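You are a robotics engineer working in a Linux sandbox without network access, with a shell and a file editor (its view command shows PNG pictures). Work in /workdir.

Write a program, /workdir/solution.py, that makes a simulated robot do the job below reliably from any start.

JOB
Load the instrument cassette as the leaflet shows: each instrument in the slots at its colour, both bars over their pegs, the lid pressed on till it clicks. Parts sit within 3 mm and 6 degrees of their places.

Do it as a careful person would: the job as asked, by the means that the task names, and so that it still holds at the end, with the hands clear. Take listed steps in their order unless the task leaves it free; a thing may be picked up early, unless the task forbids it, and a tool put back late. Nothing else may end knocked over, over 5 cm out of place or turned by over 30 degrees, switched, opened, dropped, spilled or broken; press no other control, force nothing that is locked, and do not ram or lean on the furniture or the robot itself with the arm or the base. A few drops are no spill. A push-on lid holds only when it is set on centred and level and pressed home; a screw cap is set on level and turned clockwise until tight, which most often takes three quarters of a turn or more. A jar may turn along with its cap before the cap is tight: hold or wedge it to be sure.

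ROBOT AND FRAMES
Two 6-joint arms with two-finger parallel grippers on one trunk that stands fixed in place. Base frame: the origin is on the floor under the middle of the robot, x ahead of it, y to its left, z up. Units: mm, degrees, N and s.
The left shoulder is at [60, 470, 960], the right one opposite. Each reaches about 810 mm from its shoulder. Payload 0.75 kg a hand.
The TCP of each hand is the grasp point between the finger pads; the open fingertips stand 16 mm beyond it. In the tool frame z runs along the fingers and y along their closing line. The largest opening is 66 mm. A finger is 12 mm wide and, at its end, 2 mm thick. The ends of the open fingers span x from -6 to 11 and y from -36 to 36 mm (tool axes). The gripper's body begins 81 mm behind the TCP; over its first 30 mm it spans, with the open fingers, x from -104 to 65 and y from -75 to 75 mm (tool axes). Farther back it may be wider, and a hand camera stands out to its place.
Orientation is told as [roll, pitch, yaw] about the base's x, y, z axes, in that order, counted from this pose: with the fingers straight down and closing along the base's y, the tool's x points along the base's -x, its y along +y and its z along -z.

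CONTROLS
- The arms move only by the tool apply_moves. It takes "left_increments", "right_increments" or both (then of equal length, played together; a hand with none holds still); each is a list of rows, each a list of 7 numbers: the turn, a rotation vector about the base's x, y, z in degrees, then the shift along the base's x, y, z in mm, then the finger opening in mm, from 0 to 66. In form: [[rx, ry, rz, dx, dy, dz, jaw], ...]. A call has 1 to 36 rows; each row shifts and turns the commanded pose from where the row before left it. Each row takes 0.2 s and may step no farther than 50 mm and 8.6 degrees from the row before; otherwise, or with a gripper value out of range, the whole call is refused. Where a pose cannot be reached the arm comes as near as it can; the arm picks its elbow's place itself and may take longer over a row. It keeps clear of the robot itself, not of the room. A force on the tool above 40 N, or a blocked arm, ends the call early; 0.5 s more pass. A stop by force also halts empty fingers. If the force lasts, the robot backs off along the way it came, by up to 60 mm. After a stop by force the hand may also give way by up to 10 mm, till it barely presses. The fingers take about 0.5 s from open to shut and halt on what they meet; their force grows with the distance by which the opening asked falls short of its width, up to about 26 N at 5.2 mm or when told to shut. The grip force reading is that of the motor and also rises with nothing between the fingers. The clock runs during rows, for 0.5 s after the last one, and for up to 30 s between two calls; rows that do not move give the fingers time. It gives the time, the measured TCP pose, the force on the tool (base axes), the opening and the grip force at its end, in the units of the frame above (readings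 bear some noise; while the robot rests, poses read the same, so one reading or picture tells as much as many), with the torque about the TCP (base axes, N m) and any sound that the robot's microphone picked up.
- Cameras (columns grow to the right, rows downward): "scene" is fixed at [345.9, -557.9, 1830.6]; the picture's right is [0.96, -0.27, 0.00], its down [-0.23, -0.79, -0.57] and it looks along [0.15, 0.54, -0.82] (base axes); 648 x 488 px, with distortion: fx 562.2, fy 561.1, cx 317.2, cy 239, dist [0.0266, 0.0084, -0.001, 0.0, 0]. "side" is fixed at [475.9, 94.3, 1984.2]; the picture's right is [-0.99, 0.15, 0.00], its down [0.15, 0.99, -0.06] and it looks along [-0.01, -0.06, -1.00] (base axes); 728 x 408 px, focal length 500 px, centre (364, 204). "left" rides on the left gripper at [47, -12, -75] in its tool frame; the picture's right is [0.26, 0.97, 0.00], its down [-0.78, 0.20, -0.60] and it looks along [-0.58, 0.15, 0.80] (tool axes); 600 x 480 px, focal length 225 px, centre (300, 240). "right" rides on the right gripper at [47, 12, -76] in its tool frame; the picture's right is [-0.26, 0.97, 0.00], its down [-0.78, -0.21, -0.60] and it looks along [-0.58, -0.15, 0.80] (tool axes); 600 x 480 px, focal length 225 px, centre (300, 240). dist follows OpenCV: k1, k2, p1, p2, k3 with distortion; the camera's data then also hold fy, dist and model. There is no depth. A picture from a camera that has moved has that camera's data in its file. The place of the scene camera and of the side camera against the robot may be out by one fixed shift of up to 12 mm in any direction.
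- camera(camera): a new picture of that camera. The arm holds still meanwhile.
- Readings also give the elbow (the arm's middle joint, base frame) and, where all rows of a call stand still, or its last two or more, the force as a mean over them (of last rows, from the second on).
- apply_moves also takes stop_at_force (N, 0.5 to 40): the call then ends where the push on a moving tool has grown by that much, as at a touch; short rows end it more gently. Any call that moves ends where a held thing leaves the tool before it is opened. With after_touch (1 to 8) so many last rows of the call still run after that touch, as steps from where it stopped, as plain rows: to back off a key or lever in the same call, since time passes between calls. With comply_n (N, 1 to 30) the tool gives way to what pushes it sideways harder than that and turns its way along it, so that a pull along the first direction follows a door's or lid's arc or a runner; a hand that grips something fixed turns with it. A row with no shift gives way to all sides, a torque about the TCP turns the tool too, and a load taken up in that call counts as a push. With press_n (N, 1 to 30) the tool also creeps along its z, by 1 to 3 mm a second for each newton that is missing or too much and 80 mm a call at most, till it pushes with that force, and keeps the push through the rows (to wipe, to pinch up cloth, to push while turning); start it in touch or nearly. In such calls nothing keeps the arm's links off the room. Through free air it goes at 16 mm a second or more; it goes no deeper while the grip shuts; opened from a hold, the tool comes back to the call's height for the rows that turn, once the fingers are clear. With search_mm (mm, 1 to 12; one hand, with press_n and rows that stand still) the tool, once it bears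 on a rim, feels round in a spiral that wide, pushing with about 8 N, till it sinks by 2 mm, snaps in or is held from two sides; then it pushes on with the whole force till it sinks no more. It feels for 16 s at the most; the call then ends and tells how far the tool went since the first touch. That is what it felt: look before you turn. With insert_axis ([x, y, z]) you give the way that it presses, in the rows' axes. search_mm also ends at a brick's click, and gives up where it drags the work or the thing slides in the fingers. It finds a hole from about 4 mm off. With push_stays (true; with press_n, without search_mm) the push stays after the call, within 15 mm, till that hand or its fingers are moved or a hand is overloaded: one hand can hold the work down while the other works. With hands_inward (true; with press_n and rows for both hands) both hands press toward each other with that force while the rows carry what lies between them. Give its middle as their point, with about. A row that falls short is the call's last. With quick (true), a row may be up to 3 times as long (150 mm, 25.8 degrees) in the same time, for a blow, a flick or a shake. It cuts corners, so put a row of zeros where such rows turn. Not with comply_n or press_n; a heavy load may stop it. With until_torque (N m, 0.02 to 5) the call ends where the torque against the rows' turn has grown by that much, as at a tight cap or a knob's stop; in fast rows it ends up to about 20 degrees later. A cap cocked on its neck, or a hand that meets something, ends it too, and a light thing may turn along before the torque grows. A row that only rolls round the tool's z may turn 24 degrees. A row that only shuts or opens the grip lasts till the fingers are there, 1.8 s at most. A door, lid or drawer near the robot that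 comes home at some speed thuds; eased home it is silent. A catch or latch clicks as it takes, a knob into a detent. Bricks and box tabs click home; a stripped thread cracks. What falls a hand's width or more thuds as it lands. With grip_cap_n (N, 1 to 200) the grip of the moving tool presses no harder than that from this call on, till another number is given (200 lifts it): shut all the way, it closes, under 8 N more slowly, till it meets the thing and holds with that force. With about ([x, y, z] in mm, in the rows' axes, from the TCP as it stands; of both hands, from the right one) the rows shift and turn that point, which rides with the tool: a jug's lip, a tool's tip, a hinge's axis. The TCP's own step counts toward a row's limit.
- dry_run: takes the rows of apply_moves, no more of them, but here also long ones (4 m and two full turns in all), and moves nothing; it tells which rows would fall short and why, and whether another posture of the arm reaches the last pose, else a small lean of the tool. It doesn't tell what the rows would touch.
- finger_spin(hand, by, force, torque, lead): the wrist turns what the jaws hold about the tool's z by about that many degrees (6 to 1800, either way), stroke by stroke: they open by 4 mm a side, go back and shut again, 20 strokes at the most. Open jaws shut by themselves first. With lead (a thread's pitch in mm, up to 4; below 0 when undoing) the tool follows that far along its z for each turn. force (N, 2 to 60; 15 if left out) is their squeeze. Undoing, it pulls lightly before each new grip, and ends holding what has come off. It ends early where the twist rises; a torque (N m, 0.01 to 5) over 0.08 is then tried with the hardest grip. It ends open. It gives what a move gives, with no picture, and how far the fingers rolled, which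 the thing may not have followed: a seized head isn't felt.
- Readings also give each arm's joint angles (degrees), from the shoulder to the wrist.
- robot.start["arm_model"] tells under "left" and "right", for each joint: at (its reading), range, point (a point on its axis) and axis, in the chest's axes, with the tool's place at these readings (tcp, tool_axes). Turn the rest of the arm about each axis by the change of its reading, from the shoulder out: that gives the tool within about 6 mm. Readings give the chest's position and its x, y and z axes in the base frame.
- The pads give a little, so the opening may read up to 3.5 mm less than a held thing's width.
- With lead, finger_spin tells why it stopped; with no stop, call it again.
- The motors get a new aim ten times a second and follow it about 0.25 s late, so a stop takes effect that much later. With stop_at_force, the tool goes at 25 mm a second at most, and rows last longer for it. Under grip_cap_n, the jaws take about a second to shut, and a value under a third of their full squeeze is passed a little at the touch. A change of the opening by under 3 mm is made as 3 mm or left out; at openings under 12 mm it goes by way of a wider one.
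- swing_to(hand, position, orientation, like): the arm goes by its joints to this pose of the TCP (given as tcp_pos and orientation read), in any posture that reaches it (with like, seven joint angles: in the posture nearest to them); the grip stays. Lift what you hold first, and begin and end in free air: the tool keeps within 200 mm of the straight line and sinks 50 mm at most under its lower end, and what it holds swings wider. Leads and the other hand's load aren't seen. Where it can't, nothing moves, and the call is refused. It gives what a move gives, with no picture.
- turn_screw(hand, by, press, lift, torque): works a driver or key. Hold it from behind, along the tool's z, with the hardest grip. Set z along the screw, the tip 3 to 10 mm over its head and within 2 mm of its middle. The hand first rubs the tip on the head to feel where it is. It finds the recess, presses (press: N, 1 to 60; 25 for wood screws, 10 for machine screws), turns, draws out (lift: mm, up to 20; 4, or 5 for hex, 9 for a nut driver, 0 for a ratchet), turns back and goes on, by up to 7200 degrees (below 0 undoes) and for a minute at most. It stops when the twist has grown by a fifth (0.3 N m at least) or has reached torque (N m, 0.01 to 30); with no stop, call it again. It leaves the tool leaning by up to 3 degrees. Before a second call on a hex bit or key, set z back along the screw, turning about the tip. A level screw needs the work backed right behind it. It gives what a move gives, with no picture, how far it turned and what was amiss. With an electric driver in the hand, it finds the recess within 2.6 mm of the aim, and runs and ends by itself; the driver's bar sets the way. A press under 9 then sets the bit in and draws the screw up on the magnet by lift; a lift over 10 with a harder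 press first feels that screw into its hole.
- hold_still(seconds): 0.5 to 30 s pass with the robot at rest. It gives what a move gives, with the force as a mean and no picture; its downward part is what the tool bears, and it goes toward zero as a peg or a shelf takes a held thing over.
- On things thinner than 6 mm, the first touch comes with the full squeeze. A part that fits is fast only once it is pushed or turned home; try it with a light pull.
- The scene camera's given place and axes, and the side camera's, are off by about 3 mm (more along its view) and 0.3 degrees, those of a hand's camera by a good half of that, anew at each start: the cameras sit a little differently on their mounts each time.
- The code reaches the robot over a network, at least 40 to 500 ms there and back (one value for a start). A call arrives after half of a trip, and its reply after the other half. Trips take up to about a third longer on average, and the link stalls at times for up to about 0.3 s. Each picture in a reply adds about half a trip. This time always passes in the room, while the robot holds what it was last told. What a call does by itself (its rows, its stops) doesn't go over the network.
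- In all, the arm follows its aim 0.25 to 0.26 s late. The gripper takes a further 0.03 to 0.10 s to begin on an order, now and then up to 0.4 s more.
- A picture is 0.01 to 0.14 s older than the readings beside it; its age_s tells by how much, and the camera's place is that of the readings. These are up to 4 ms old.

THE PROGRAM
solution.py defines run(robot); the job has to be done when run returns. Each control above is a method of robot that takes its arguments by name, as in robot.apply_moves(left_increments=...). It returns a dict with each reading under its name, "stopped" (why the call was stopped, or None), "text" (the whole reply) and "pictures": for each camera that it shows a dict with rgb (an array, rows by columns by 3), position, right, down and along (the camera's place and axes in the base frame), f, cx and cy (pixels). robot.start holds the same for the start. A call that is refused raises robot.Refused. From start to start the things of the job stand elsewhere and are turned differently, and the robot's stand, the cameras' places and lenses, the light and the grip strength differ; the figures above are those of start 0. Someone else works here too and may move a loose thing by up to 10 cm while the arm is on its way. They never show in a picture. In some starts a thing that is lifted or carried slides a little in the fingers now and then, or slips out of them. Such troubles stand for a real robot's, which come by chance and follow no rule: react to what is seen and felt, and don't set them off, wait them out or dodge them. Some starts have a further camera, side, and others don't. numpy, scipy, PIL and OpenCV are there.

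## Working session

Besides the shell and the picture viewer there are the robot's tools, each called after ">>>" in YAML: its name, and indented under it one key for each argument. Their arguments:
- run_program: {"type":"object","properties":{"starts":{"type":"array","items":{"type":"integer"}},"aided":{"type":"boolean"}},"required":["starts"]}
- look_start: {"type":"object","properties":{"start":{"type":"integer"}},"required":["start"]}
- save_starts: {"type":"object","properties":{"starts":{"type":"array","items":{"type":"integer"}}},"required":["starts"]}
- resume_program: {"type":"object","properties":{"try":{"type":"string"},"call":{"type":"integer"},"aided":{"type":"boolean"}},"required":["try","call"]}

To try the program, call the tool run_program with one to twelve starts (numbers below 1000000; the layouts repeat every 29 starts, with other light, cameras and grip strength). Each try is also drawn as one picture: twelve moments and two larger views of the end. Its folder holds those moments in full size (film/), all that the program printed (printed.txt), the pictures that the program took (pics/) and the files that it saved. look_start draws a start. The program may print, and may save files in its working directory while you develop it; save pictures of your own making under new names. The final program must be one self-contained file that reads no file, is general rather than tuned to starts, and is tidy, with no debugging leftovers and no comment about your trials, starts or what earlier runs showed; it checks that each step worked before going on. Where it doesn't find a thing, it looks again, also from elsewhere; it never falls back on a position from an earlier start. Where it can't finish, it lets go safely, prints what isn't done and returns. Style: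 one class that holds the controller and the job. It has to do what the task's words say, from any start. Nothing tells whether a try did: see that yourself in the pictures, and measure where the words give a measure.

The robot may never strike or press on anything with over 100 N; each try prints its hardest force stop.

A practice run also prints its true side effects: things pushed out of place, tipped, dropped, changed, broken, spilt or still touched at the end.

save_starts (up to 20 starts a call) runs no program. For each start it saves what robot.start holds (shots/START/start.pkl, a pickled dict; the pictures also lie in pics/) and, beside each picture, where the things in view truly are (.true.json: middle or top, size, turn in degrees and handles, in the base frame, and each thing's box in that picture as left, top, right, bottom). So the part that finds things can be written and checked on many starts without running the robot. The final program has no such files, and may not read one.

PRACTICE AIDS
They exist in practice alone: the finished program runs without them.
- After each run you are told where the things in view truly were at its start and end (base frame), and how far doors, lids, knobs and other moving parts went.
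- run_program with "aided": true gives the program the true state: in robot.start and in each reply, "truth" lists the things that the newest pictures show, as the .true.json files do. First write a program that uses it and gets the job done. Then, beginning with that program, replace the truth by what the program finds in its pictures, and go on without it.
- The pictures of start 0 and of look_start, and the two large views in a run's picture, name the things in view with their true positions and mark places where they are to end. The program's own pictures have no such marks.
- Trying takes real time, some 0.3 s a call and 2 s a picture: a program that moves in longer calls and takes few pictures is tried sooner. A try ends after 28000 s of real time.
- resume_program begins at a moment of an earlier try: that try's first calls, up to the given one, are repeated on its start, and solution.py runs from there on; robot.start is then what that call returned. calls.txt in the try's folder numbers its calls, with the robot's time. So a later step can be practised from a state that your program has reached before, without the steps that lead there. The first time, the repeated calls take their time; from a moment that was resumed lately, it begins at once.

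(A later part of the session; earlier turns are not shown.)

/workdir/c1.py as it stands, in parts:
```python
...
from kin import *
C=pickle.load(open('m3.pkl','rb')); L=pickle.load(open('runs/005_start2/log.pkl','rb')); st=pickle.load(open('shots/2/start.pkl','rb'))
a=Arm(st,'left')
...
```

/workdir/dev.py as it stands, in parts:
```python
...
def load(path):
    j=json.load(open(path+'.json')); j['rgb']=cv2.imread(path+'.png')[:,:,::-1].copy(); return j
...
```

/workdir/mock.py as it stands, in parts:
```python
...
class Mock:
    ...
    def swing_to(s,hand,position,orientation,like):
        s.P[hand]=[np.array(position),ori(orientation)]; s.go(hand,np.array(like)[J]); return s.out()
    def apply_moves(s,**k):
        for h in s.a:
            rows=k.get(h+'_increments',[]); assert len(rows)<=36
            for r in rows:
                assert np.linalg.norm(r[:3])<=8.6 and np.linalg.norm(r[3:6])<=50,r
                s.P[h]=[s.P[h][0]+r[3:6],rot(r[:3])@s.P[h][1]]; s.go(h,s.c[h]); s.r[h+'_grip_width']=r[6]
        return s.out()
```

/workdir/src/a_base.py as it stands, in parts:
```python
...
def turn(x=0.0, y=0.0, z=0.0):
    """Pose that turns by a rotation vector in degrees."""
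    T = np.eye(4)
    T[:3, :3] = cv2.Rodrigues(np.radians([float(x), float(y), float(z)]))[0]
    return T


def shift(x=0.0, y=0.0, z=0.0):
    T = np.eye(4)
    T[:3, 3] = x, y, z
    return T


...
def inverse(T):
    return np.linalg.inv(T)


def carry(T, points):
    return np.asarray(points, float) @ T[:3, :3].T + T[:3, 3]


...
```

```bash
cd /workdir && cat > c6.py <<'EOF'
import sys,pickle; sys.path.insert(0,'src')
from a_base import *
np.set_printoptions(linewidth=200,precision=2,suppress=True)
M=shift(48.3-2.17,-12.4-.98,-75.2+.36)@turn(-31.16,-23.98,72.43)
def pr(P): q=carry(inverse(M),P); return q[...,:2]/q[...,2:]*225.2+[299.5,239.5]
def tri(side,obs):
    r=least_squares(lambda x:np.concatenate([pr(x+[0,side*j/2,0])-uv for j,uv in obs.items()]),[0,0,0.]); print(side,r.x,np.abs(r.fun).max().round(1)); return r.x
if __name__=='__main__':
    tri(-1,{65.8:(229.3,167.5),39.9:(261,175.5),22:(282,181),10.1:(295.5,184)})
    tri(1,{65.8:(378,206.5),39.9:(352,199.5),22:(332.5,195),10.1:(320,191.5)})
    tri(1,{65.8:(369,224),39.9:(343.5,218),22:(325,212),10.1:(312.5,210)})
    L=pickle.load(open('runs/005_start2/log.pkl','rb'))
    ims=[]
    for i in[0,1,2,5]:
        im=(255*(L[i]['pic']['rgb'][140:,:,::-1]/255.)**.55).astype(np.uint8); im=cv2.resize(im,None,fx=1.6,fy=1.6,interpolation=cv2.INTER_CUBIC)
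        for x in range(0,600,50): cv2.line(im,(int(x*1.6),0),(int(x*1.6),543),(0,200,0),1); cv2.putText(im,str(x),(int(x*1.6)+2,12),0,.4,(0,0,255))
        for y in range(150,480,50): cv2.line(im,(0,int((y-140)*1.6)),(960,int((y-140)*1.6)),(0,200,0),1); cv2.putText(im,str(y),(2,int((y-140)*1.6)+12),0,.4,(0,0,255))
        ims.append(im)
    cv2.imwrite('v/a.png',np.vstack([np.hstack(ims[:2]),np.hstack(ims[2:])]))
EOF
python3 c6.py
```

```text
-1 [ 8.61 -0.11 16.29] 0.2
1 [ 7.89  0.91 16.48] 0.3
1 [-0.66 -0.   14.54] 1.0
```

View /workdir/v/a.png

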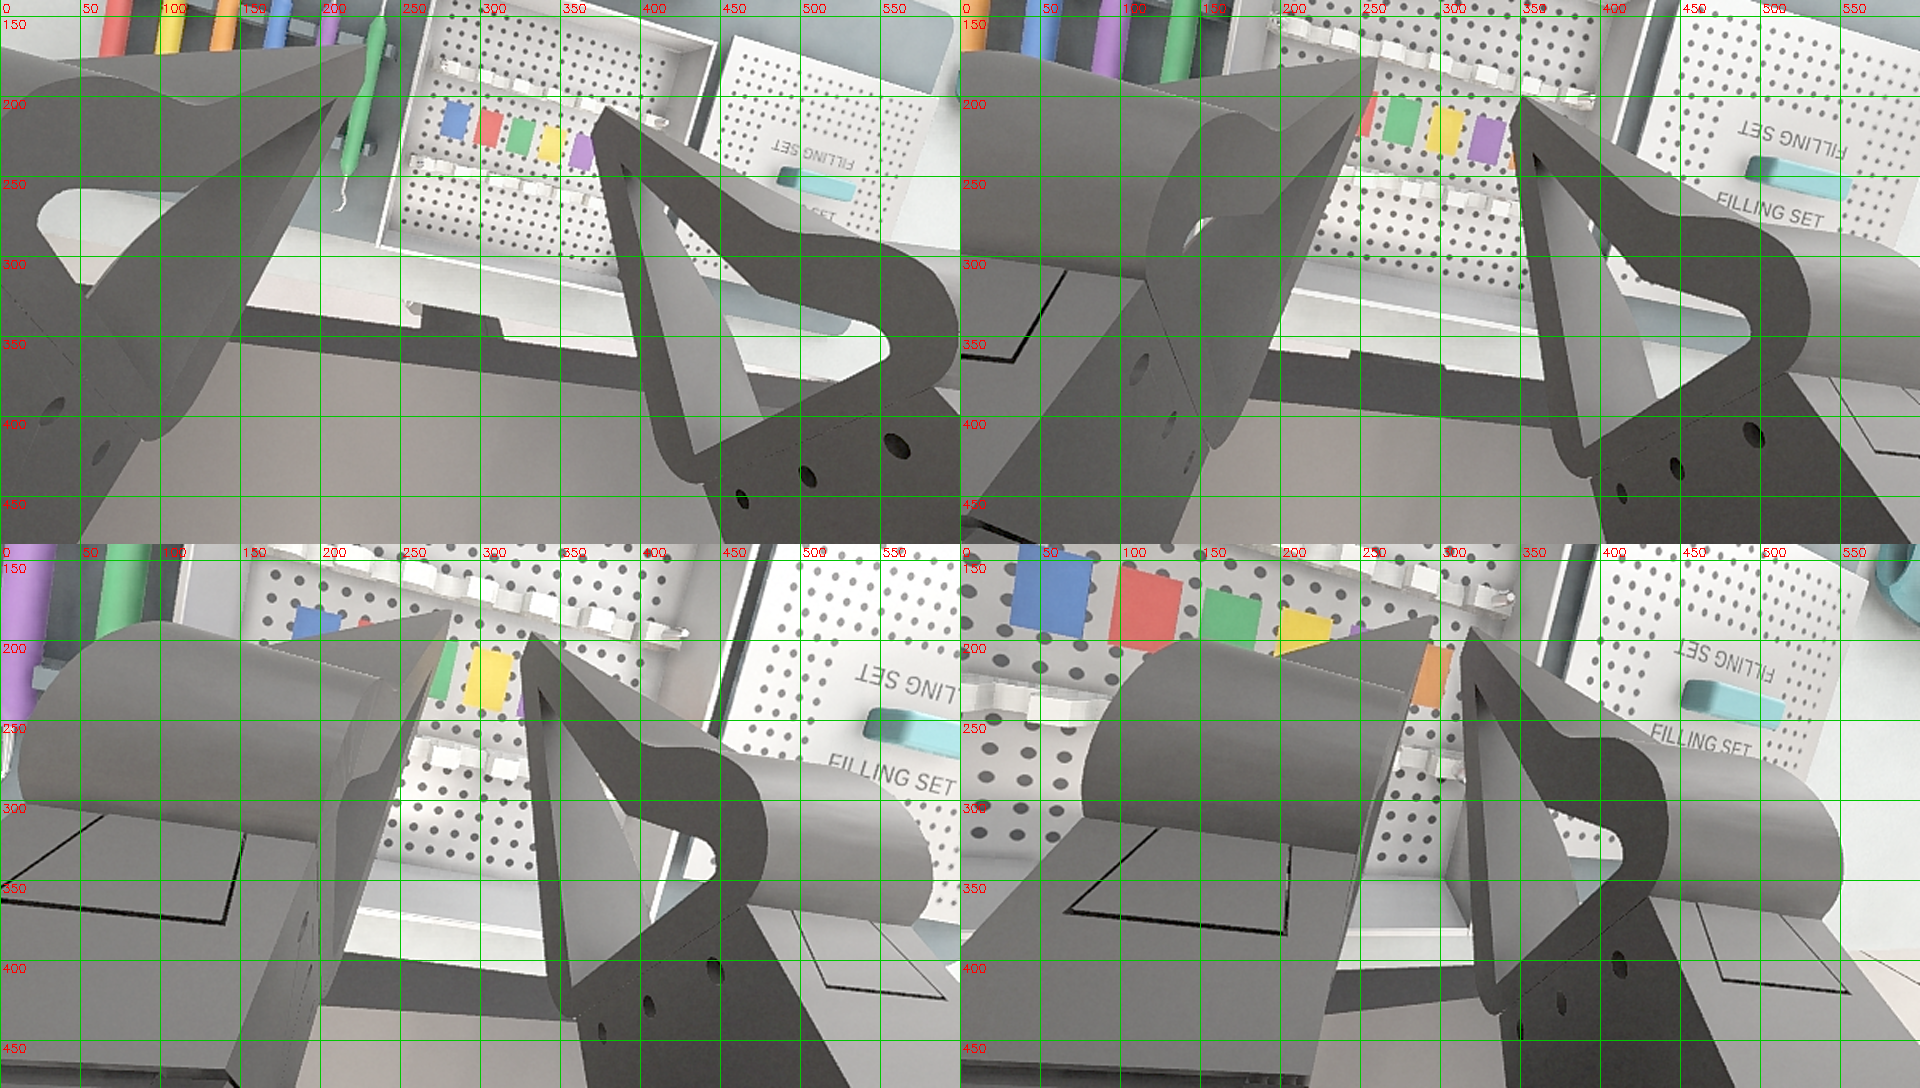

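```bash
cd /workdir && cat > c7.py <<'EOF'
from c6 import *
tri(1,{65.8:(438,441),39.9:(394,438),22:(360,436),10.1:(340,434)})
tri(1,{22:(569,379),10.1:(538,373)})
tri(1,{65.8:(585,381),39.9:(516,372),22:(467,365),10.1:(431,360)})
tri(-1,{22:(13,301),10.1:(77,310)})
tri(-1,{39.9:(115,314),22:(197,326),10.1:(250,333)})
tri(1,{39.9:(440,273),22:(403,264),10.1:(378,260),65.8:(492,284)})
tri(1,{39.9:(390,419),22:(357,416),10.1:(338,414),65.8:(434,423)})
BLADE=[(8.5,0,16.5),(-1,0,16.5),(8.5,2.5,16.5),(-1,2.5,16.5),(-19,1,-50),(-19,22,-55),(21,22,-38),(21,1,-38)]
KNUCKLE=[(x,y,z) for y in(1,23) for x,z in[(20,-38),(26,-42),(29,-48),(29,-56),(27,-70),(-10,-70),(-16,-52)]]
L=pickle.load(open('runs/005_start2/log.pkl','rb')); ims=[]
for i in[0,1,2,5]:
    im=(255*(L[i]['pic']['rgb'][:,:,::-1]/255.)**.55).astype(np.uint8).copy(); w=L[i]['read']['left_grip_width']
    for s in(1,-1):
        for P in(BLADE,KNUCKLE):
            uv=pr((np.array(P)+[0,w/2,0])*[1,s,1]); cv2.polylines(im,[cv2.convexHull(np.round(uv).astype(np.int32))],True,(0,0,255),1)
    ims.append(im[140:])
cv2.imwrite('v/a.png',np.vstack([np.hstack(ims[:2]),np.hstack(ims[2:])]))
EOF
python3 c7.py
```

```text
1 [-20.48   9.3  -58.89] 1.4
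1 [ 20.29  25.25 -59.82] 0.8
1 [ 19.52   7.66 -59.55] 1.5
-1 [ 20.05 -26.27 -59.88] 0.0
-1 [ 20.1   -7.72 -59.75] 1.2
1 [ 20.52   4.77 -40.42] 1.0
1 [-18.31   8.34 -55.55] 1.6
```

View /workdir/v/a.png

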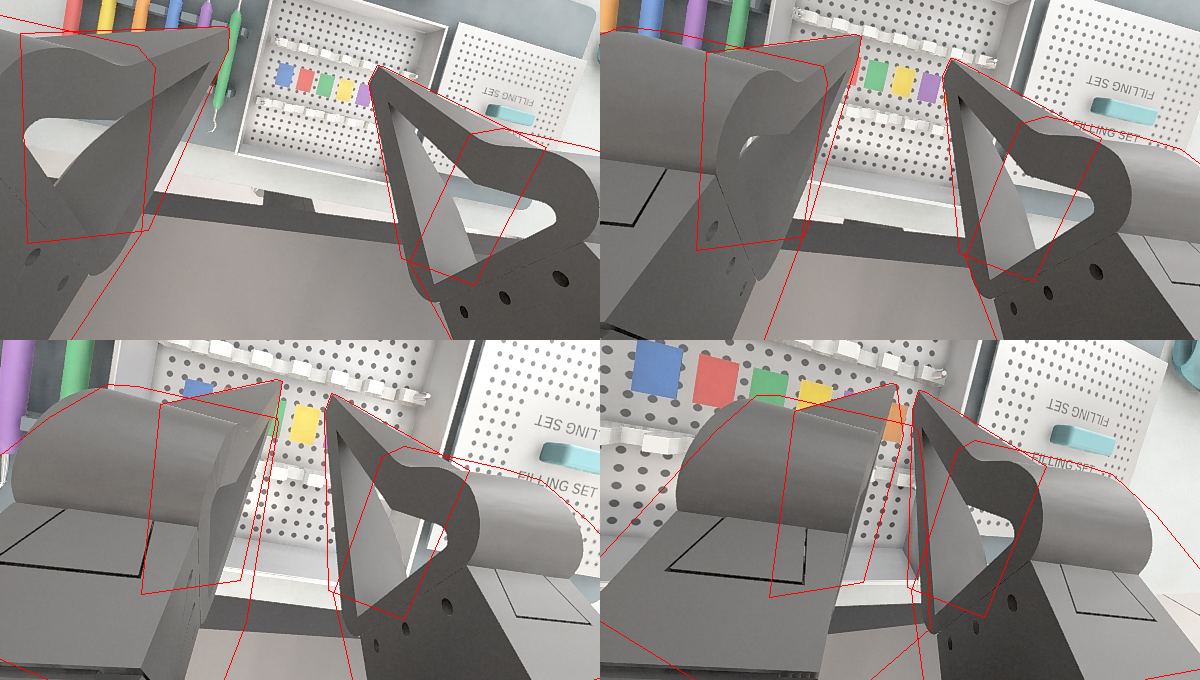

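```bash
cd /workdir && cat > src/a_base.py <<'EOF'
"""Load the instrument cassette: six instruments, two retaining bars, then the lid.

All poses are 4 x 4 matrices in the cassette's frame (origin in the middle of its floor, x away
from the robot, z up; mm and degrees). The perforation of the floor serves as a calibration
target: each hand picture that shows it refines that arm's joint offsets and camera mount.
"""
from types import SimpleNamespace

import cv2
import numpy as np
from scipy.optimize import least_squares
from scipy.spatial import cKDTree
from scipy.spatial.transform import Rotation

# The arms: moving joints, and how far each sags and sticks (degrees) at a middling reach.
JOINTS = [0, 1, 3, 4, 5, 6]
SAG = np.array([0.0, 1.1, 0.6, 0.0, 0.15, 0.0])
SLACK = np.array([0.2, 0.65, 0.42, 0.18, 0.14, 0.28])
FINGERS_DOWN = np.diag([-1.0, 1.0, -1.0, 1.0])

# One finger as two convex pieces (tool frame, y counted from its pad), and the hand's body.
BLADE = np.array([(8.5, 0, 16.5), (-1, 0, 16.5), (8.5, 2.5, 16.5), (-1, 2.5, 16.5),
                  (-20, 7.5, -55), (-20, 25, -55), (20.5, 5, -40), (21, 23, -38)])
KNUCKLE = np.array([(x, y, z) for y in (6, 26) for x, z in
                    [(20, -39), (25, -43), (27, -50), (25, -57), (20, -72), (-20, -72), (-21, -57)]])
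BODY = [((-104, -22, -135), (-60, 22, -96)), ((-20, -75, -105), (20, 75, -81)),
        ((-60, -35, -200), (45, 35, -90)), ((35, -25, -100), (65, 25, -63))]

# The cassette and its parts.
HUES = dict(green=135, red=0, blue=220, orange=22, purple=275, yellow=47, teal=183)
INSTRUMENTS = ["green", "red", "blue", "orange", "purple", "yellow"]
DOT_PITCH, DOTS_ACROSS = 9.5, 18
FLOOR_DOTS = (-0.75, 1.25, 0.0)
SLOT_PITCH = 25.0
RIM = (93.0, 95.0, 32.5)


def unit(v):
    v = np.asarray(v, float)
    return v / np.linalg.norm(v, axis=-1, keepdims=True)


def length(v):
    return float(np.linalg.norm(v))


def turn(x=0.0, y=0.0, z=0.0):
    """Pose that turns by a rotation vector."""
    T = np.eye(4)
    T[:3, :3] = cv2.Rodrigues(np.radians([float(x), float(y), float(z)]))[0]
    return T


def shift(x=0.0, y=0.0, z=0.0):
    T = np.eye(4)
    T[:3, 3] = x, y, z
    return T


def frame(axes, origin):
    """Pose from three nearly orthogonal axes and an origin."""
    u, _, v = np.linalg.svd(np.array(axes, float).T)
    T = shift(*origin)
    T[:3, :3] = u @ v
    return T


def inverse(T):
    return np.linalg.inv(T)


def carry(T, points):
    return np.asarray(points, float) @ T[:3, :3].T + T[:3, 3]


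def nudged(T, step):
    """The pose shifted by step[:3] and turned about its own origin by step[3:], in outer axes."""
    out = turn(*step[3:]) @ T
    out[:3, 3] = T[:3, 3] + step[:3]
    return out


def gap(goal, start):
    """The step that nudges start onto goal."""
    R = goal[:3, :3] @ start[:3, :3].T
    v = np.array([R[2, 1] - R[1, 2], R[0, 2] - R[2, 0], R[1, 0] - R[0, 1]]) / 2
    sine, cosine = length(v), (np.trace(R) - 1) / 2
    if cosine < -0.99:
        v = Rotation.from_matrix(R).as_rotvec()
    elif sine > 1e-9:
        v *= np.arctan2(sine, cosine) / sine
    return np.concatenate([goal[:3, 3] - start[:3, 3], np.degrees(v)])


def heading(v):
    return float(np.degrees(np.arctan2(v[1], v[0])))


def wrapped(angle, period=360.0):
    return (angle + period / 2) % period - period / 2


def project(view, points):
    p = carry(inverse(view.pose), points)
    return p[..., :2] / np.maximum(p[..., 2:], 1.0) * view.focal + view.centre


def on_level(view, pixels, z):
    """Where the rays through the pixels meet the level z."""
    d = (np.asarray(pixels, float) - view.centre) / view.focal
    d = np.concatenate([d, np.ones(d.shape[:-1] + (1,))], -1) @ view.pose[:3, :3].T
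    return view.pose[:3, 3] + d * (z - view.pose[2, 3]) / np.minimum(d[..., 2:], -1e-3)


def sample(image, pixels):
    """Values of an image at a 2-D array of pixel positions; zero outside."""
    pixels = np.asarray(pixels, np.float32)
    return cv2.remap(image, pixels[..., 0], pixels[..., 1], cv2.INTER_LINEAR)


class CassetteLoader:
    """Controller for both arms and the job of loading the cassette."""

    def __init__(self, robot):
        self.robot = robot
        self.reply = robot.start
        self.left, self.right = self.new_arm("left"), self.new_arm("right")
        self.arms = {"left": self.left, "right": self.right}
        self.parts = []
EOF
cat > src/b_motion.py <<'EOF'

    # ---------------------------------------------------------------- kinematics

    def new_arm(self, name):
        start = self.robot.start
        model, picture = start["arm_model"][name], start["pictures"][name]
        chest = frame(start["chest axes"], start["chest position"])
        camera = frame([picture[k] for k in ("right", "down", "along")], picture["position"])
        arm = SimpleNamespace(
            name=name, zero=np.array(model["at"])[JOINTS], limits=np.array(model["range"])[JOINTS],
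            points=carry(chest, model["point"])[JOINTS],
            axes=unit(np.array(model["axis"])[JOINTS]) @ chest[:3, :3].T,
            home=chest @ frame(model["tool_axes"], model["tcp"]),
            given_mount=inverse(self.read_pose(name)) @ camera,
            base=np.eye(4), offsets=np.zeros(6), sightings=[], jaw=66.0,
            aim=None, side=np.zeros(6), bias=np.zeros(6))
        arm.mount = arm.given_mount
        self.read_joints(arm)
        return arm

    def read_pose(self, name):
        T = shift(*self.reply[name + "_tcp_pos"])
        T[:3, :3] = Rotation.from_euler("xyz", self.reply[name + "_orientation"], degrees=True).as_matrix()
        return T @ FINGERS_DOWN

    def read_joints(self, arm):
        """Joint angles from the coarse joint readings and the finer pose reading together."""
        q = np.array(self.reply[arm.name + "_joint angles"])[JOINTS]
        T, jacobian = self.chain(arm, q)
        weights = np.array([1, 1, 1, 3, 3, 3.0])
        system = np.vstack([jacobian * weights[:, None], 3 * np.eye(6)])
        misfit = np.concatenate([gap(self.read_pose(arm.name), T) * weights, np.zeros(6)])
        arm.q = q + np.linalg.lstsq(system, misfit, rcond=None)[0]
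        arm.width = self.reply[arm.name + "_grip_width"]

    def accept(self, reply):
        self.reply = reply
        for arm in self.arms.values():
            self.read_joints(arm)

    @staticmethod
    def chain(arm, q):
        """Tool pose in the robot's frame at these joint angles, and its Jacobian."""
        T, axes, points = np.eye(4), np.empty((6, 3)), np.empty((6, 3))
        for i in range(6):
            axes[i], points[i] = T[:3, :3] @ arm.axes[i], T[:3, :3] @ arm.points[i] + T[:3, 3]
            link = turn(*arm.axes[i] * (q[i] - arm.zero[i]))
            link[:3, 3] = arm.points[i] - link[:3, :3] @ arm.points[i]
            T = T @ link
        T = T @ arm.home
        return T, np.vstack([np.radians(np.cross(axes, T[:3, 3] - points)).T, axes.T])

    def tool(self, arm):
        """Where the tool truly is."""
        return arm.base @ self.chain(arm, arm.q + arm.offsets)[0]

    def solve(self, arm, goal, seed=None, spare=0.0):
        """Joint readings at which the tool truly is at the goal, or None if out of reach."""
        goal = inverse(arm.base) @ goal
        wrist = carry(goal, carry(inverse(arm.home), arm.points[4])) - arm.points[1]
        if length(wrist) > 594 - spare:
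            return None
        if seed is None:
            swung = wrapped(heading(wrist) - heading(arm.points[4] - arm.points[1]))
            q = np.array([arm.zero[0] + swung * arm.axes[0, 2], 20, 70, 0, 70, 0])
            T, jacobian = self.chain(arm, q)
            q[5] = gap(goal, T)[3:] @ jacobian[3:, 5]
        else:
            q = seed + arm.offsets
        for _ in range(40):
            T, jacobian = self.chain(arm, q)
            error = gap(goal, T)
            if np.abs(error).max() < 0.005:
                q = q - arm.offsets
                if seed is None:
                    q[5] = wrapped(q[5])
                margin = 2 + spare
                inside = np.all(q > arm.limits[:, 0] + margin) and np.all(q < arm.limits[:, 1] - margin)
                return q if inside and q[4] > 8 + spare else None
            step = np.linalg.solve(jacobian.T @ jacobian + 1e-4 * np.eye(6), jacobian.T @ error)
            q = q + step * min(1.0, 20 / np.abs(step).max())
        return None

    # ---------------------------------------------------------------- motion

    def lag(self, arm, q):
        """How far the joints rest from their aim, having last moved to arm.side."""
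        load = np.ones(6)
        load[1] = length((self.chain(arm, q)[0][:3, 3] - arm.points[1])[:2]) / 550
        return (SAG - arm.side * SLACK) * load + arm.bias

    def send(self, arm, aims, rest=2, **options):
        """Play joint aims as rows of the robot's own increments. False if the call was stopped."""
        rows, T = [], self.chain(arm, arm.aim)[0]
        for aim in aims:
            previous, T = T, self.chain(arm, aim)[0]
            step = gap(T, previous)
            count = int(max(length(step[:3]) / 48, length(step[3:]) / 8.4)) + 1
            rows += [[*(step[3:] / count).tolist(), *(step[:3] / count).tolist(), arm.jaw]] * count
            arm.aim = aim
        rows += [[0.0] * 6 + [arm.jaw]] * rest
        for i in range(0, len(rows), 36):
            self.accept(self.robot.apply_moves(**{arm.name + "_increments": rows[i:i + 36]}, **options))
            if self.reply["stopped"]:
                arm.side, arm.bias = np.zeros(6), np.zeros(6)
                arm.aim = arm.q - self.lag(arm, arm.q)
                return False
        return True

    def follow(self, arm, path, free=True, **options):
        """Move along joint readings, taking up the slack wherever a joint reverses."""
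        aims, previous, extreme = [], arm.q, arm.q
        for q in path:
            travel = q - extreme
            reverses = (travel * arm.side <= 0) & (np.abs(travel) > 0.06)
            arm.side = np.where(reverses, np.sign(travel), arm.side)
            extreme = np.where(travel * arm.side > 0, q, extreme)
            if not aims:
                aims.append(previous - self.lag(arm, previous))
            aims.append(q - self.lag(arm, q))
        if not self.send(arm, aims, **options):
            return False
        if free:
            arm.bias += arm.q - arm.aim - self.lag(arm, arm.q)
        return True

    def move(self, arm, *goals, stride=24.0, **options):
        """Move the tool along straight lines through the goals, easing in and out."""
        path, start, q = [], self.tool(arm), arm.q
        for goal in goals:
            step, first, last = gap(goal, start), q, self.solve(arm, goal, q)
            if last is None:
                raise RuntimeError("a pose is out of the %s arm's reach" % arm.name)
            count = int(1.5 * max(length(step[:3]) / stride, length(step[3:]) / 5)) + 2
            for part in (1 - np.cos(np.pi * np.arange(1, count + 1) / count)) / 2:
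                q = self.solve(arm, nudged(start, step * part), q)
                q = first + (last - first) * part if q is None else q
                path.append(q)
            start = goal
        return self.follow(arm, path, **options)

    def settle(self, arm, goal, across=0.8, height=1.0, twist=0.5, tries=6):
        """Correct the pose until it is within the tolerances; small errors by the finer joints."""
        for attempt in range(tries + 1):
            error = gap(inverse(arm.base) @ goal, inverse(arm.base) @ self.tool(arm))
            if length(error[:2]) < across and abs(error[2]) < height and abs(error[5]) < twist:
                return True
            if attempt == tries:
                return False
            jacobian = self.chain(arm, arm.q + arm.offsets)[1]
            if length(error[:2]) > 3 or length(error[3:5]) > 2:
                joints, wanted = [0, 1, 2, 3, 4, 5], [0, 1, 2, 3, 4, 5]
            elif abs(error[2]) > 0.7 * height:
                joints, wanted = [1, 3, 4, 5], [0, 1, 2, 5]
            else:
                joints, wanted = [3, 4, 5], [0, 1, 5]
            step = np.zeros(6)
            step[joints] = np.linalg.lstsq(jacobian[np.ix_(wanted, joints)], error[wanted], rcond=None)[0]
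            if not self.follow(arm, [arm.q + step]):
                return False

    def swing(self, arm, q):
        """Go by the joints to these readings; this also tells the robot's aim anew."""
        arm.side, arm.bias = np.sign(q - arm.q) * (np.abs(q - arm.q) > 2), np.zeros(6)
        arm.aim = q - self.lag(arm, q)
        T = self.chain(arm, arm.aim)[0] @ FINGERS_DOWN
        self.accept(self.robot.swing_to(
            hand=arm.name, position=T[:3, 3].tolist(), like=np.insert(arm.aim, 2, 0.0).tolist(),
            orientation=Rotation.from_matrix(T[:3, :3]).as_euler("xyz", degrees=True).tolist()))

    def set_jaw(self, arm, opening, rest=4, **options):
        arm.jaw = float(opening)
        return self.send(arm, [], rest=rest, **options)
EOF
cat > src/c_vision.py <<'EOF'

    # ---------------------------------------------------------------- pictures

    def new_view(self, name, picture):
        """An undistorted, white-balanced picture with its camera's pose and the part of it left free."""
        focal = np.array([picture["f"], picture.get("fy", picture["f"])], float)
        centre = np.array([picture["cx"], picture["cy"]]) - 0.5
        rgb = np.asarray(picture["rgb"], np.float32)
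        if np.any(picture.get("dist")):
            matrix = np.array([[focal[0], 0, centre[0]], [0, focal[1], centre[1]], [0, 0, 1]])
            rgb = cv2.undistort(rgb, matrix, np.array(picture["dist"], float))
        high, low = rgb.max(2), rgb.min(2)
        pale = (low > 0.75 * high) & (high > np.percentile(high, 60)) & (high < 250)
        if pale.sum() > 500:
            white = np.median(rgb[pale], axis=0)
            rgb = rgb * (white.mean() / white)
        view = SimpleNamespace(name=name, rgb=rgb, focal=focal, centre=centre,
                               free=np.ones(rgb.shape[:2], np.float32))
        if name in self.arms:
            arm = self.arms[name]
            view.pose = arm.mount
            for piece in (BLADE, KNUCKLE):
                for side in (1, -1):
                    corners = project(view, (piece + (0, arm.width / 2, 0)) * (1, side, 1))
                    cv2.fillConvexPoly(view.free, cv2.convexHull(np.round(corners).astype(np.int32)), 0)
            view.free = cv2.erode(view.free, np.ones((5, 5), np.uint8))
            view.pose = self.tool(arm) @ arm.mount
        else:
            view.pose = self.left.base @ frame([picture[k] for k in ("right", "down", "along")],
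                                               picture["position"])
        return view

    def snap(self, name):
        return self.new_view(name, self.robot.camera(camera=name)["pictures"][name])

    @staticmethod
    def tint(view, colour):
        """How strongly each pixel shows the colour, and whether it is of that colour at all."""
        r, g, b = cv2.split(cv2.GaussianBlur(view.rgb, (0, 0), 0.6))
        angle = np.radians(HUES[colour])
        u, v = r - (g + b) / 2, (g - b) * 0.866
        along, beside = u * np.cos(angle) + v * np.sin(angle), v * np.cos(angle) - u * np.sin(angle)
        spread = 0.21 if colour in ("red", "orange", "yellow") else 0.4
        strength = (along * np.clip(2.5 - 1.5 * np.abs(beside) / (spread * np.abs(along) + 2), 0, 1)).clip(0)
        return strength.astype(np.float32), strength > 0.33 * np.maximum(np.maximum(r, g), b) + 4

    @staticmethod
    def find_dots(view):
        """Centres of the small dark ellipses in the picture."""
        grey = cv2.GaussianBlur(view.rgb.mean(2), (0, 0), 0.6)
        ground = cv2.morphologyEx(grey, cv2.MORPH_CLOSE, cv2.getStructuringElement(cv2.MORPH_ELLIPSE, (21, 21)))
        depth = 1 - grey / (ground + 1)
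        dark = ((depth > 0.25) & (ground > 40)).astype(np.uint8)
        count, labels, boxes, _ = cv2.connectedComponentsWithStats(dark, connectivity=4)
        dots = []
        for i in range(1, count):
            x, y, w, h, area = boxes[i]
            if not 4 <= area <= 350 or min(x, y, grey.shape[1] - x - w, grey.shape[0] - y - h) < 1:
                continue
            rows, columns = np.nonzero(labels[y:y + h, x:x + w] == i)
            spread = np.linalg.eigvalsh(np.cov(columns, rows) + np.eye(2) / 12)
            if area > 10.7 * np.sqrt(spread.prod()) and spread[1] < 12 * spread[0] and view.free[y, x]:
                dots.append(np.average([x + columns, y + rows], 1, depth[y + rows, x + columns] - 0.2))
        return np.array(dots).reshape(-1, 2)

    def fit_dots(self, view, guess, doubt):
        """Pose of the square of holes near the guess (doubt: how many mm that may be off).

        Returns the pose and the holes that were seen, in its own frame, or None.
        """
        if not hasattr(view, "dots"):
            view.dots = self.find_dots(view)
        local = SimpleNamespace(pose=inverse(guess) @ view.pose, focal=view.focal, centre=view.centre)
        flat = on_level(local, view.dots, 0.0)[:, :2] / DOT_PITCH
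        half = (DOTS_ACROSS - 1) / 2
        near = np.abs(flat).max(1) < half + (3 * doubt + 3) / DOT_PITCH
        pixels, flat = view.dots[near], flat[near]
        if len(flat) < 25:
            return None
        distances, neighbours = cKDTree(flat).query(flat, 5)
        links = (flat[neighbours[:, 1:]] - flat[:, None]) @ (1, 1j)
        regular = np.abs(distances[:, 1:] - 1) < 0.2
        seeds = sorted(np.nonzero(regular.sum(1) >= 3)[0], key=lambda i: length(flat[i]) - 2 * regular[i].sum())
        best = None
        for seed in seeds[:40:8]:
            angle = np.angle(np.sum(links[seed][regular[seed]] ** 4)) / 4
            cells = ((flat - flat[seed]) @ (1, 1j) * np.exp(-1j * angle)).view(float).reshape(-1, 2)
            for radius in (1.6, 2.5, 4, 6, 9, 13, 26, 26):
                fits = np.linalg.norm(cells - np.round(cells), axis=1) < (0.3 if radius < 5 else 0.15)
                used = fits & (np.linalg.norm(cells, axis=1) < radius)
                if used.sum() >= 16:
                    mapping = cv2.findHomography(flat[used], np.round(cells[used]))[0]
                    if mapping is not None:
                        cells = cv2.perspectiveTransform(flat[None], mapping)[0]
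                elif used.sum() >= 4:
                    points = np.column_stack([flat, np.ones(len(flat))])
                    cells = points @ np.linalg.lstsq(points[used], np.round(cells[used]), rcond=None)[0]
            if best is None or used.sum() > best[0].sum():
                best = used, np.round(cells)
        if best is None or best[0].sum() < 25:
            return None
        pixels, cells, flat = pixels[best[0]], best[1][best[0]], flat[best[0]]
        expected = np.linalg.lstsq(np.column_stack([flat, np.ones(len(flat))]), cells, rcond=None)[0][2]
        middles = np.floor(expected) + 0.5 + np.mgrid[-4:5, -4:5].reshape(2, -1).T
        inside = np.abs(cells - middles[:, None]).max(2) <= half
        choice = np.argmax(inside.sum(1) - 2 * np.sum((middles - expected) ** 2, 1) * (DOT_PITCH / doubt) ** 2)
        holes = np.column_stack([(cells - middles[choice]) * DOT_PITCH, np.zeros(len(cells))])[inside[choice]]
        pixels = pixels[inside[choice]]
        if len(holes) < 25:
            return None

        def misfit(step):
            return (project(view, carry(nudged(guess, step), holes)) - pixels).ravel()

        fit = least_squares(misfit, np.zeros(6), method="lm")
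        fit = least_squares(misfit, fit.x, loss="cauchy", f_scale=0.3)
        good = np.linalg.norm(fit.fun.reshape(-1, 2), axis=1) < 0.7
        if good.sum() < max(25, 0.7 * len(holes)):
            return None
        return nudged(guess, fit.x), holes[good]

    # ---------------------------------------------------------------- calibration

    def calibrate(self, arm):
        """Fit joint offsets, camera mount and the arm's place to its sightings of the floor."""
        sightings = arm.sightings[:7] + arm.sightings[7:][-14:]
        start = arm.base

        def model(x):
            return (turn(z=x[3]) @ shift(*x[:3]) @ start, np.concatenate([[0], x[4:9]]),
                    nudged(arm.given_mount, x[9:]))

        def misfit(x):
            base, offsets, mount = model(x)
            errors = [gap(base @ self.chain(arm, s.q + offsets)[0] @ mount @ s.seen, s.place)
                      * s.weights * (3 if s is sightings[-1] else 1) for s in sightings]
            return np.concatenate(errors + [x / ([30] * 3 + [3] + [1, 1, 2.5, 2.5, 2.5] + [1.7] * 3 + [0.17] * 3)])

        first = np.concatenate([np.zeros(4), arm.offsets[1:], gap(arm.mount, arm.given_mount)])
        arm.base, arm.offsets, arm.mount = model(least_squares(misfit, first, method="lm", xtol=1e-4, ftol=1e-4).x)

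    def sight_floor(self, arm, view, doubt):
        """Calibrate on the cassette's floor if the view shows it. Returns how far off it was seen."""
        found = self.fit_dots(view, shift(*FLOOR_DOTS), doubt)
        if found is None:
            return None
        pose, holes = found
        middle = shift(*holes.mean(0))
        narrowest = np.sqrt(np.linalg.eigvalsh(np.cov(holes[:, :2].T))[0])
        tilt = 0.04 + 0.004 * length((view.pose - pose @ middle)[:3, 3]) * 10 / narrowest / np.sqrt(len(holes)) * 2
        sighting = SimpleNamespace(q=arm.q, seen=inverse(view.pose) @ pose @ middle,
                                   place=shift(*FLOOR_DOTS) @ middle,
                                   weights=1 / np.array([0.25, 0.25, 0.3, tilt, tilt, 0.06]))
        error = gap(pose @ middle, sighting.place)
        if length(error[:3]) < 2 * doubt:
            arm.sightings.append(sighting)
            self.calibrate(arm)
            view.pose = self.tool(arm) @ arm.mount
        return error

    def find_tags(self, view):
        """The cassette's pose from its row of colour tags, or None."""
        level = view.pose[2, 3] - 500
        blobs = []
        for colour in INSTRUMENTS:
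            mask = (self.tint(view, colour)[1] & (view.free > 0)).astype(np.uint8)
            count, labels, boxes, _ = cv2.connectedComponentsWithStats(mask)
            for i in np.nonzero(boxes[1:, 4] > 25)[0] + 1:
                points = on_level(view, np.argwhere(labels == i)[:, ::-1], level)[:, :2]
                sides = np.sqrt(12 * np.linalg.eigvalsh(np.cov(points.T)).clip(0))
                if sides[1] < 2.2 * sides[0]:
                    blobs.append((points.mean(0), np.sqrt(sides.prod()), colour))
        rows = []
        for first, size, colour in blobs:
            for last, _, other in blobs:
                step = (last - first) / 5
                if other == colour or not 0.6 < size / max(length(step), 1e-6) < 1.15:
                    continue
                row = [min(blobs, key=lambda b: length(b[0] - first - k * step)) for k in range(6)]
                worst = max(length(b[0] - first - k * step) for k, b in enumerate(row))
                scale = SLOT_PITCH / length(step)
                middle = np.append((first + last) / 2, level)
                middle = view.pose[:3, 3] + (middle - view.pose[:3, 3]) * scale
                in_reach = length(carry(inverse(self.left.base), middle) - self.left.points[1]) < 850
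                if len({b[2] for b in row}) == 6 and worst * scale < 5 and in_reach and step[1] > 0:
                    rows.append((worst * scale, shift(*middle) @ turn(z=heading(step) - 90), [b[2] for b in row]))
        return min(rows, key=lambda row: row[0])[1:] if rows else None
EOF
cat src/a_base.py src/b_motion.py src/c_vision.py > core.py && cat > t1.py <<'EOF'
from core import *
import mock,json,time
np.set_printoptions(linewidth=200,precision=1,suppress=True)
for n in range(40):
    r=mock.Mock(n); k=CassetteLoader(r); T={t['name']:t for c in('scene','side') for t in json.load(open(f'shots/{n}/pics/000_{c}.true.json'))['things']} if 0 else None
    out=[]
    for c in('scene','side','left'):
        f=k.find_tags(k.new_view(c,r.start['pictures'][c])); out.append('-' if f is None else str(np.r_[f[0][:3,3],heading(f[0][:,0])])+''.join(x[0] for x in f[1]))
    print(n,*out)
EOF
python3 t1.py; head -c 400 shots/0/pics/000_scene.true.json
```

```text
0 [487.4  47.  915.5   3.6]opygrb [484.3  45.7 918.2   3.9]opygrb -
1 [475.9 108.7 908.7   7.9]opygrb [457.1  98.3 916.9   8.3]opygrb -
2 [423.1  37.8 917.6  -3. ]opygrb - -
3 [478.9  59.5 919.9  -5.8]opygrb [477.3  59.  917.8  -5.4]opygrb -
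4 [468.8 127.9 918.7  11.7]opygrb [469.9 118.6 913.1  11.9]opygrb -
5 - [454.8 108.4 921.2  12.3]opygrb -
6 [462.1 127.2 893.7   9.6]opygrb [448.6 107.7 917.8   9.6]opygrb -
7 [466.3  27.1 915.8   4.3]opygrb [470.4  24.6 913.7   4.2]opygrb -
8 - [503.6 112.1 921.2  14.7]opygrb -
9 [429.4  29.5 913.5  -6.6]opygrb [428.1  30.  918.3  -6.6]opygrb -
10 [468.2  45.1 915.5  -3.2]opygrb [475.   40.8 918.   -3.3]opygrb -
11 - [506.6 132.1 919.    6.5]opygrb -
12 [442.7  40.4 915.8  -3.4]opygrb [441.   48.1 917.8  -3.3]opygrb -
13 [478.8  38.9 926.6 -11. ]opygrb [481.1  43.3 918.5 -11.2]opygrb -
14 - [467.3 112.3 911.8   9.6]opygrb -
15 [408.  116.3 913.3   4. ]opygrb [402.4 109.2 920.3   3.7]opygrb -
16 - [465.3  -4.  917.1  -6.6]opygrb -
17 - - -
18 [461.7 110.9 911.7  10.3]opygrb [460.5 111.8 917.1   9.6]opygrb -
19 [415.3  18.  915.3  -4.2]opygrb [412.2  23.4 912.7  -4. ]opygrb [408.5  24.7 903.9  -6. ]opygrb
20 [456.1  16.  915.8  -4.9]opygrb [450.5   9.9 922.8  -4.8]opygrb -
21 - - -
22 [433.7  53.6 905.9  -6.8]opygrb [432.6  43.  917.8  -6.5]opygrb -
23 [555.9 112.5 908.4   0.4]opygrb [555.1 115.5 912.3   0.8]opygrb -
24 [494.4  24.2 907.   -4.8]opygrb - -
25 [444.3  46.8 923.1  -3.7]opygrb [447.5  46.2 909.6  -3.3]opygrb -
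26 - [462.2  31.5 918.8  -9.8]opygrb -
27 - [432.4  51.  918.6   8.3]opygrb -
28 [503.3 118.1 913.9  12.8]opygrb [506.3 124.6 922.   12.7]opygrb -
29 [491.5  68.6 885.8   3.9]opygrb [476.5  46.1 913.4   3.8]opygrb -
30 - [454.9 108.1 914.8   8.2]opygrb -
31 - [419.8  38.  920.1  -2.9]opygrb -
32 [472.   65.7 916.1  -5.5]opygrb - -
33 [463.9 137.8 902.7  12.1]opygrb [463.3 113.7 917.4  11.9]opygrb [491.4 114.7 880.8  15.8]opygrb
34 - [460.  111.2 915.4  12.5]opygrb -
35 [443.  114.9 929.2   9.4]opygrb [444.5 105.5 921.6   9.7]opygrb [443.5 101.5 916.2   8.8]opygrb
36 [469.5  37.  910.    4.4]opygrb [468.7  22.8 916.5   3.9]opygrb -
37 [496.7 114.9 912.8  14.8]opygrb [503.5 108.5 920.2  15. ]opygrb -
38 [430.3  36.8 908.4  -6.3]opygrb [429.4  32.9 923.3  -6.7]opygrb -
39 - [472.7  39.7 916.8  -3.6]opygrb -
{"time_s": 0.0, "things": [{"name": "blue mirror", "centre": [486.0, 236.0, 925.0], "size": [20.0, 138.0, 11.0], "yaw": -86.0, "tilt": 9, "foot_top_z": [918.0, 932.0], "box": [248, 157, 311, 178]}, {"name": "red explorer", "centre": [465.0, 327.0, 925.0], "size": [13.0, 164.0, 11.0], "yaw": -86.0, "tilt": 10, "foot_top_z": [918.0, 931.0], "box": [224, 131, 297, 150]}, {"name": "green scaler", "cen
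```

```bash
cd /workdir && cat > t2.py <<'EOF'
import json,cv2,numpy as np
ims=[]
for n,c in[(5,'scene'),(8,'scene'),(11,'scene'),(14,'scene'),(16,'scene'),(17,'scene'),(21,'scene'),(26,'scene'),(27,'scene'),(30,'scene'),(31,'scene'),(34,'scene'),(39,'scene'),(2,'side'),(17,'side'),(21,'side'),(24,'side'),(32,'side')]:
    T={t['name']:t for t in json.load(open(f'shots/{n}/pics/000_{c}.true.json'))['things']}; im=cv2.imread(f'shots/{n}/pics/000_{c}.png')
    b=T.get('instrument cassette',T.get('green scaler',{'box':[300,200,340,240]}))['box']; x,y=(b[0]+b[2])/2,(b[1]+b[3])/2
    o=cv2.resize(cv2.getRectSubPix(im,(150,150),(x,y)),(300,300),interpolation=cv2.INTER_CUBIC); cv2.putText(o,f'{n}{c}',(3,14),0,.5,(0,255,255)); ims.append(o)
cv2.imwrite('v/a.png',np.vstack([np.hstack(ims[i:i+6]) for i in(0,6,12)]))
EOF
python3 t2.py
```

```text
(no output)
```

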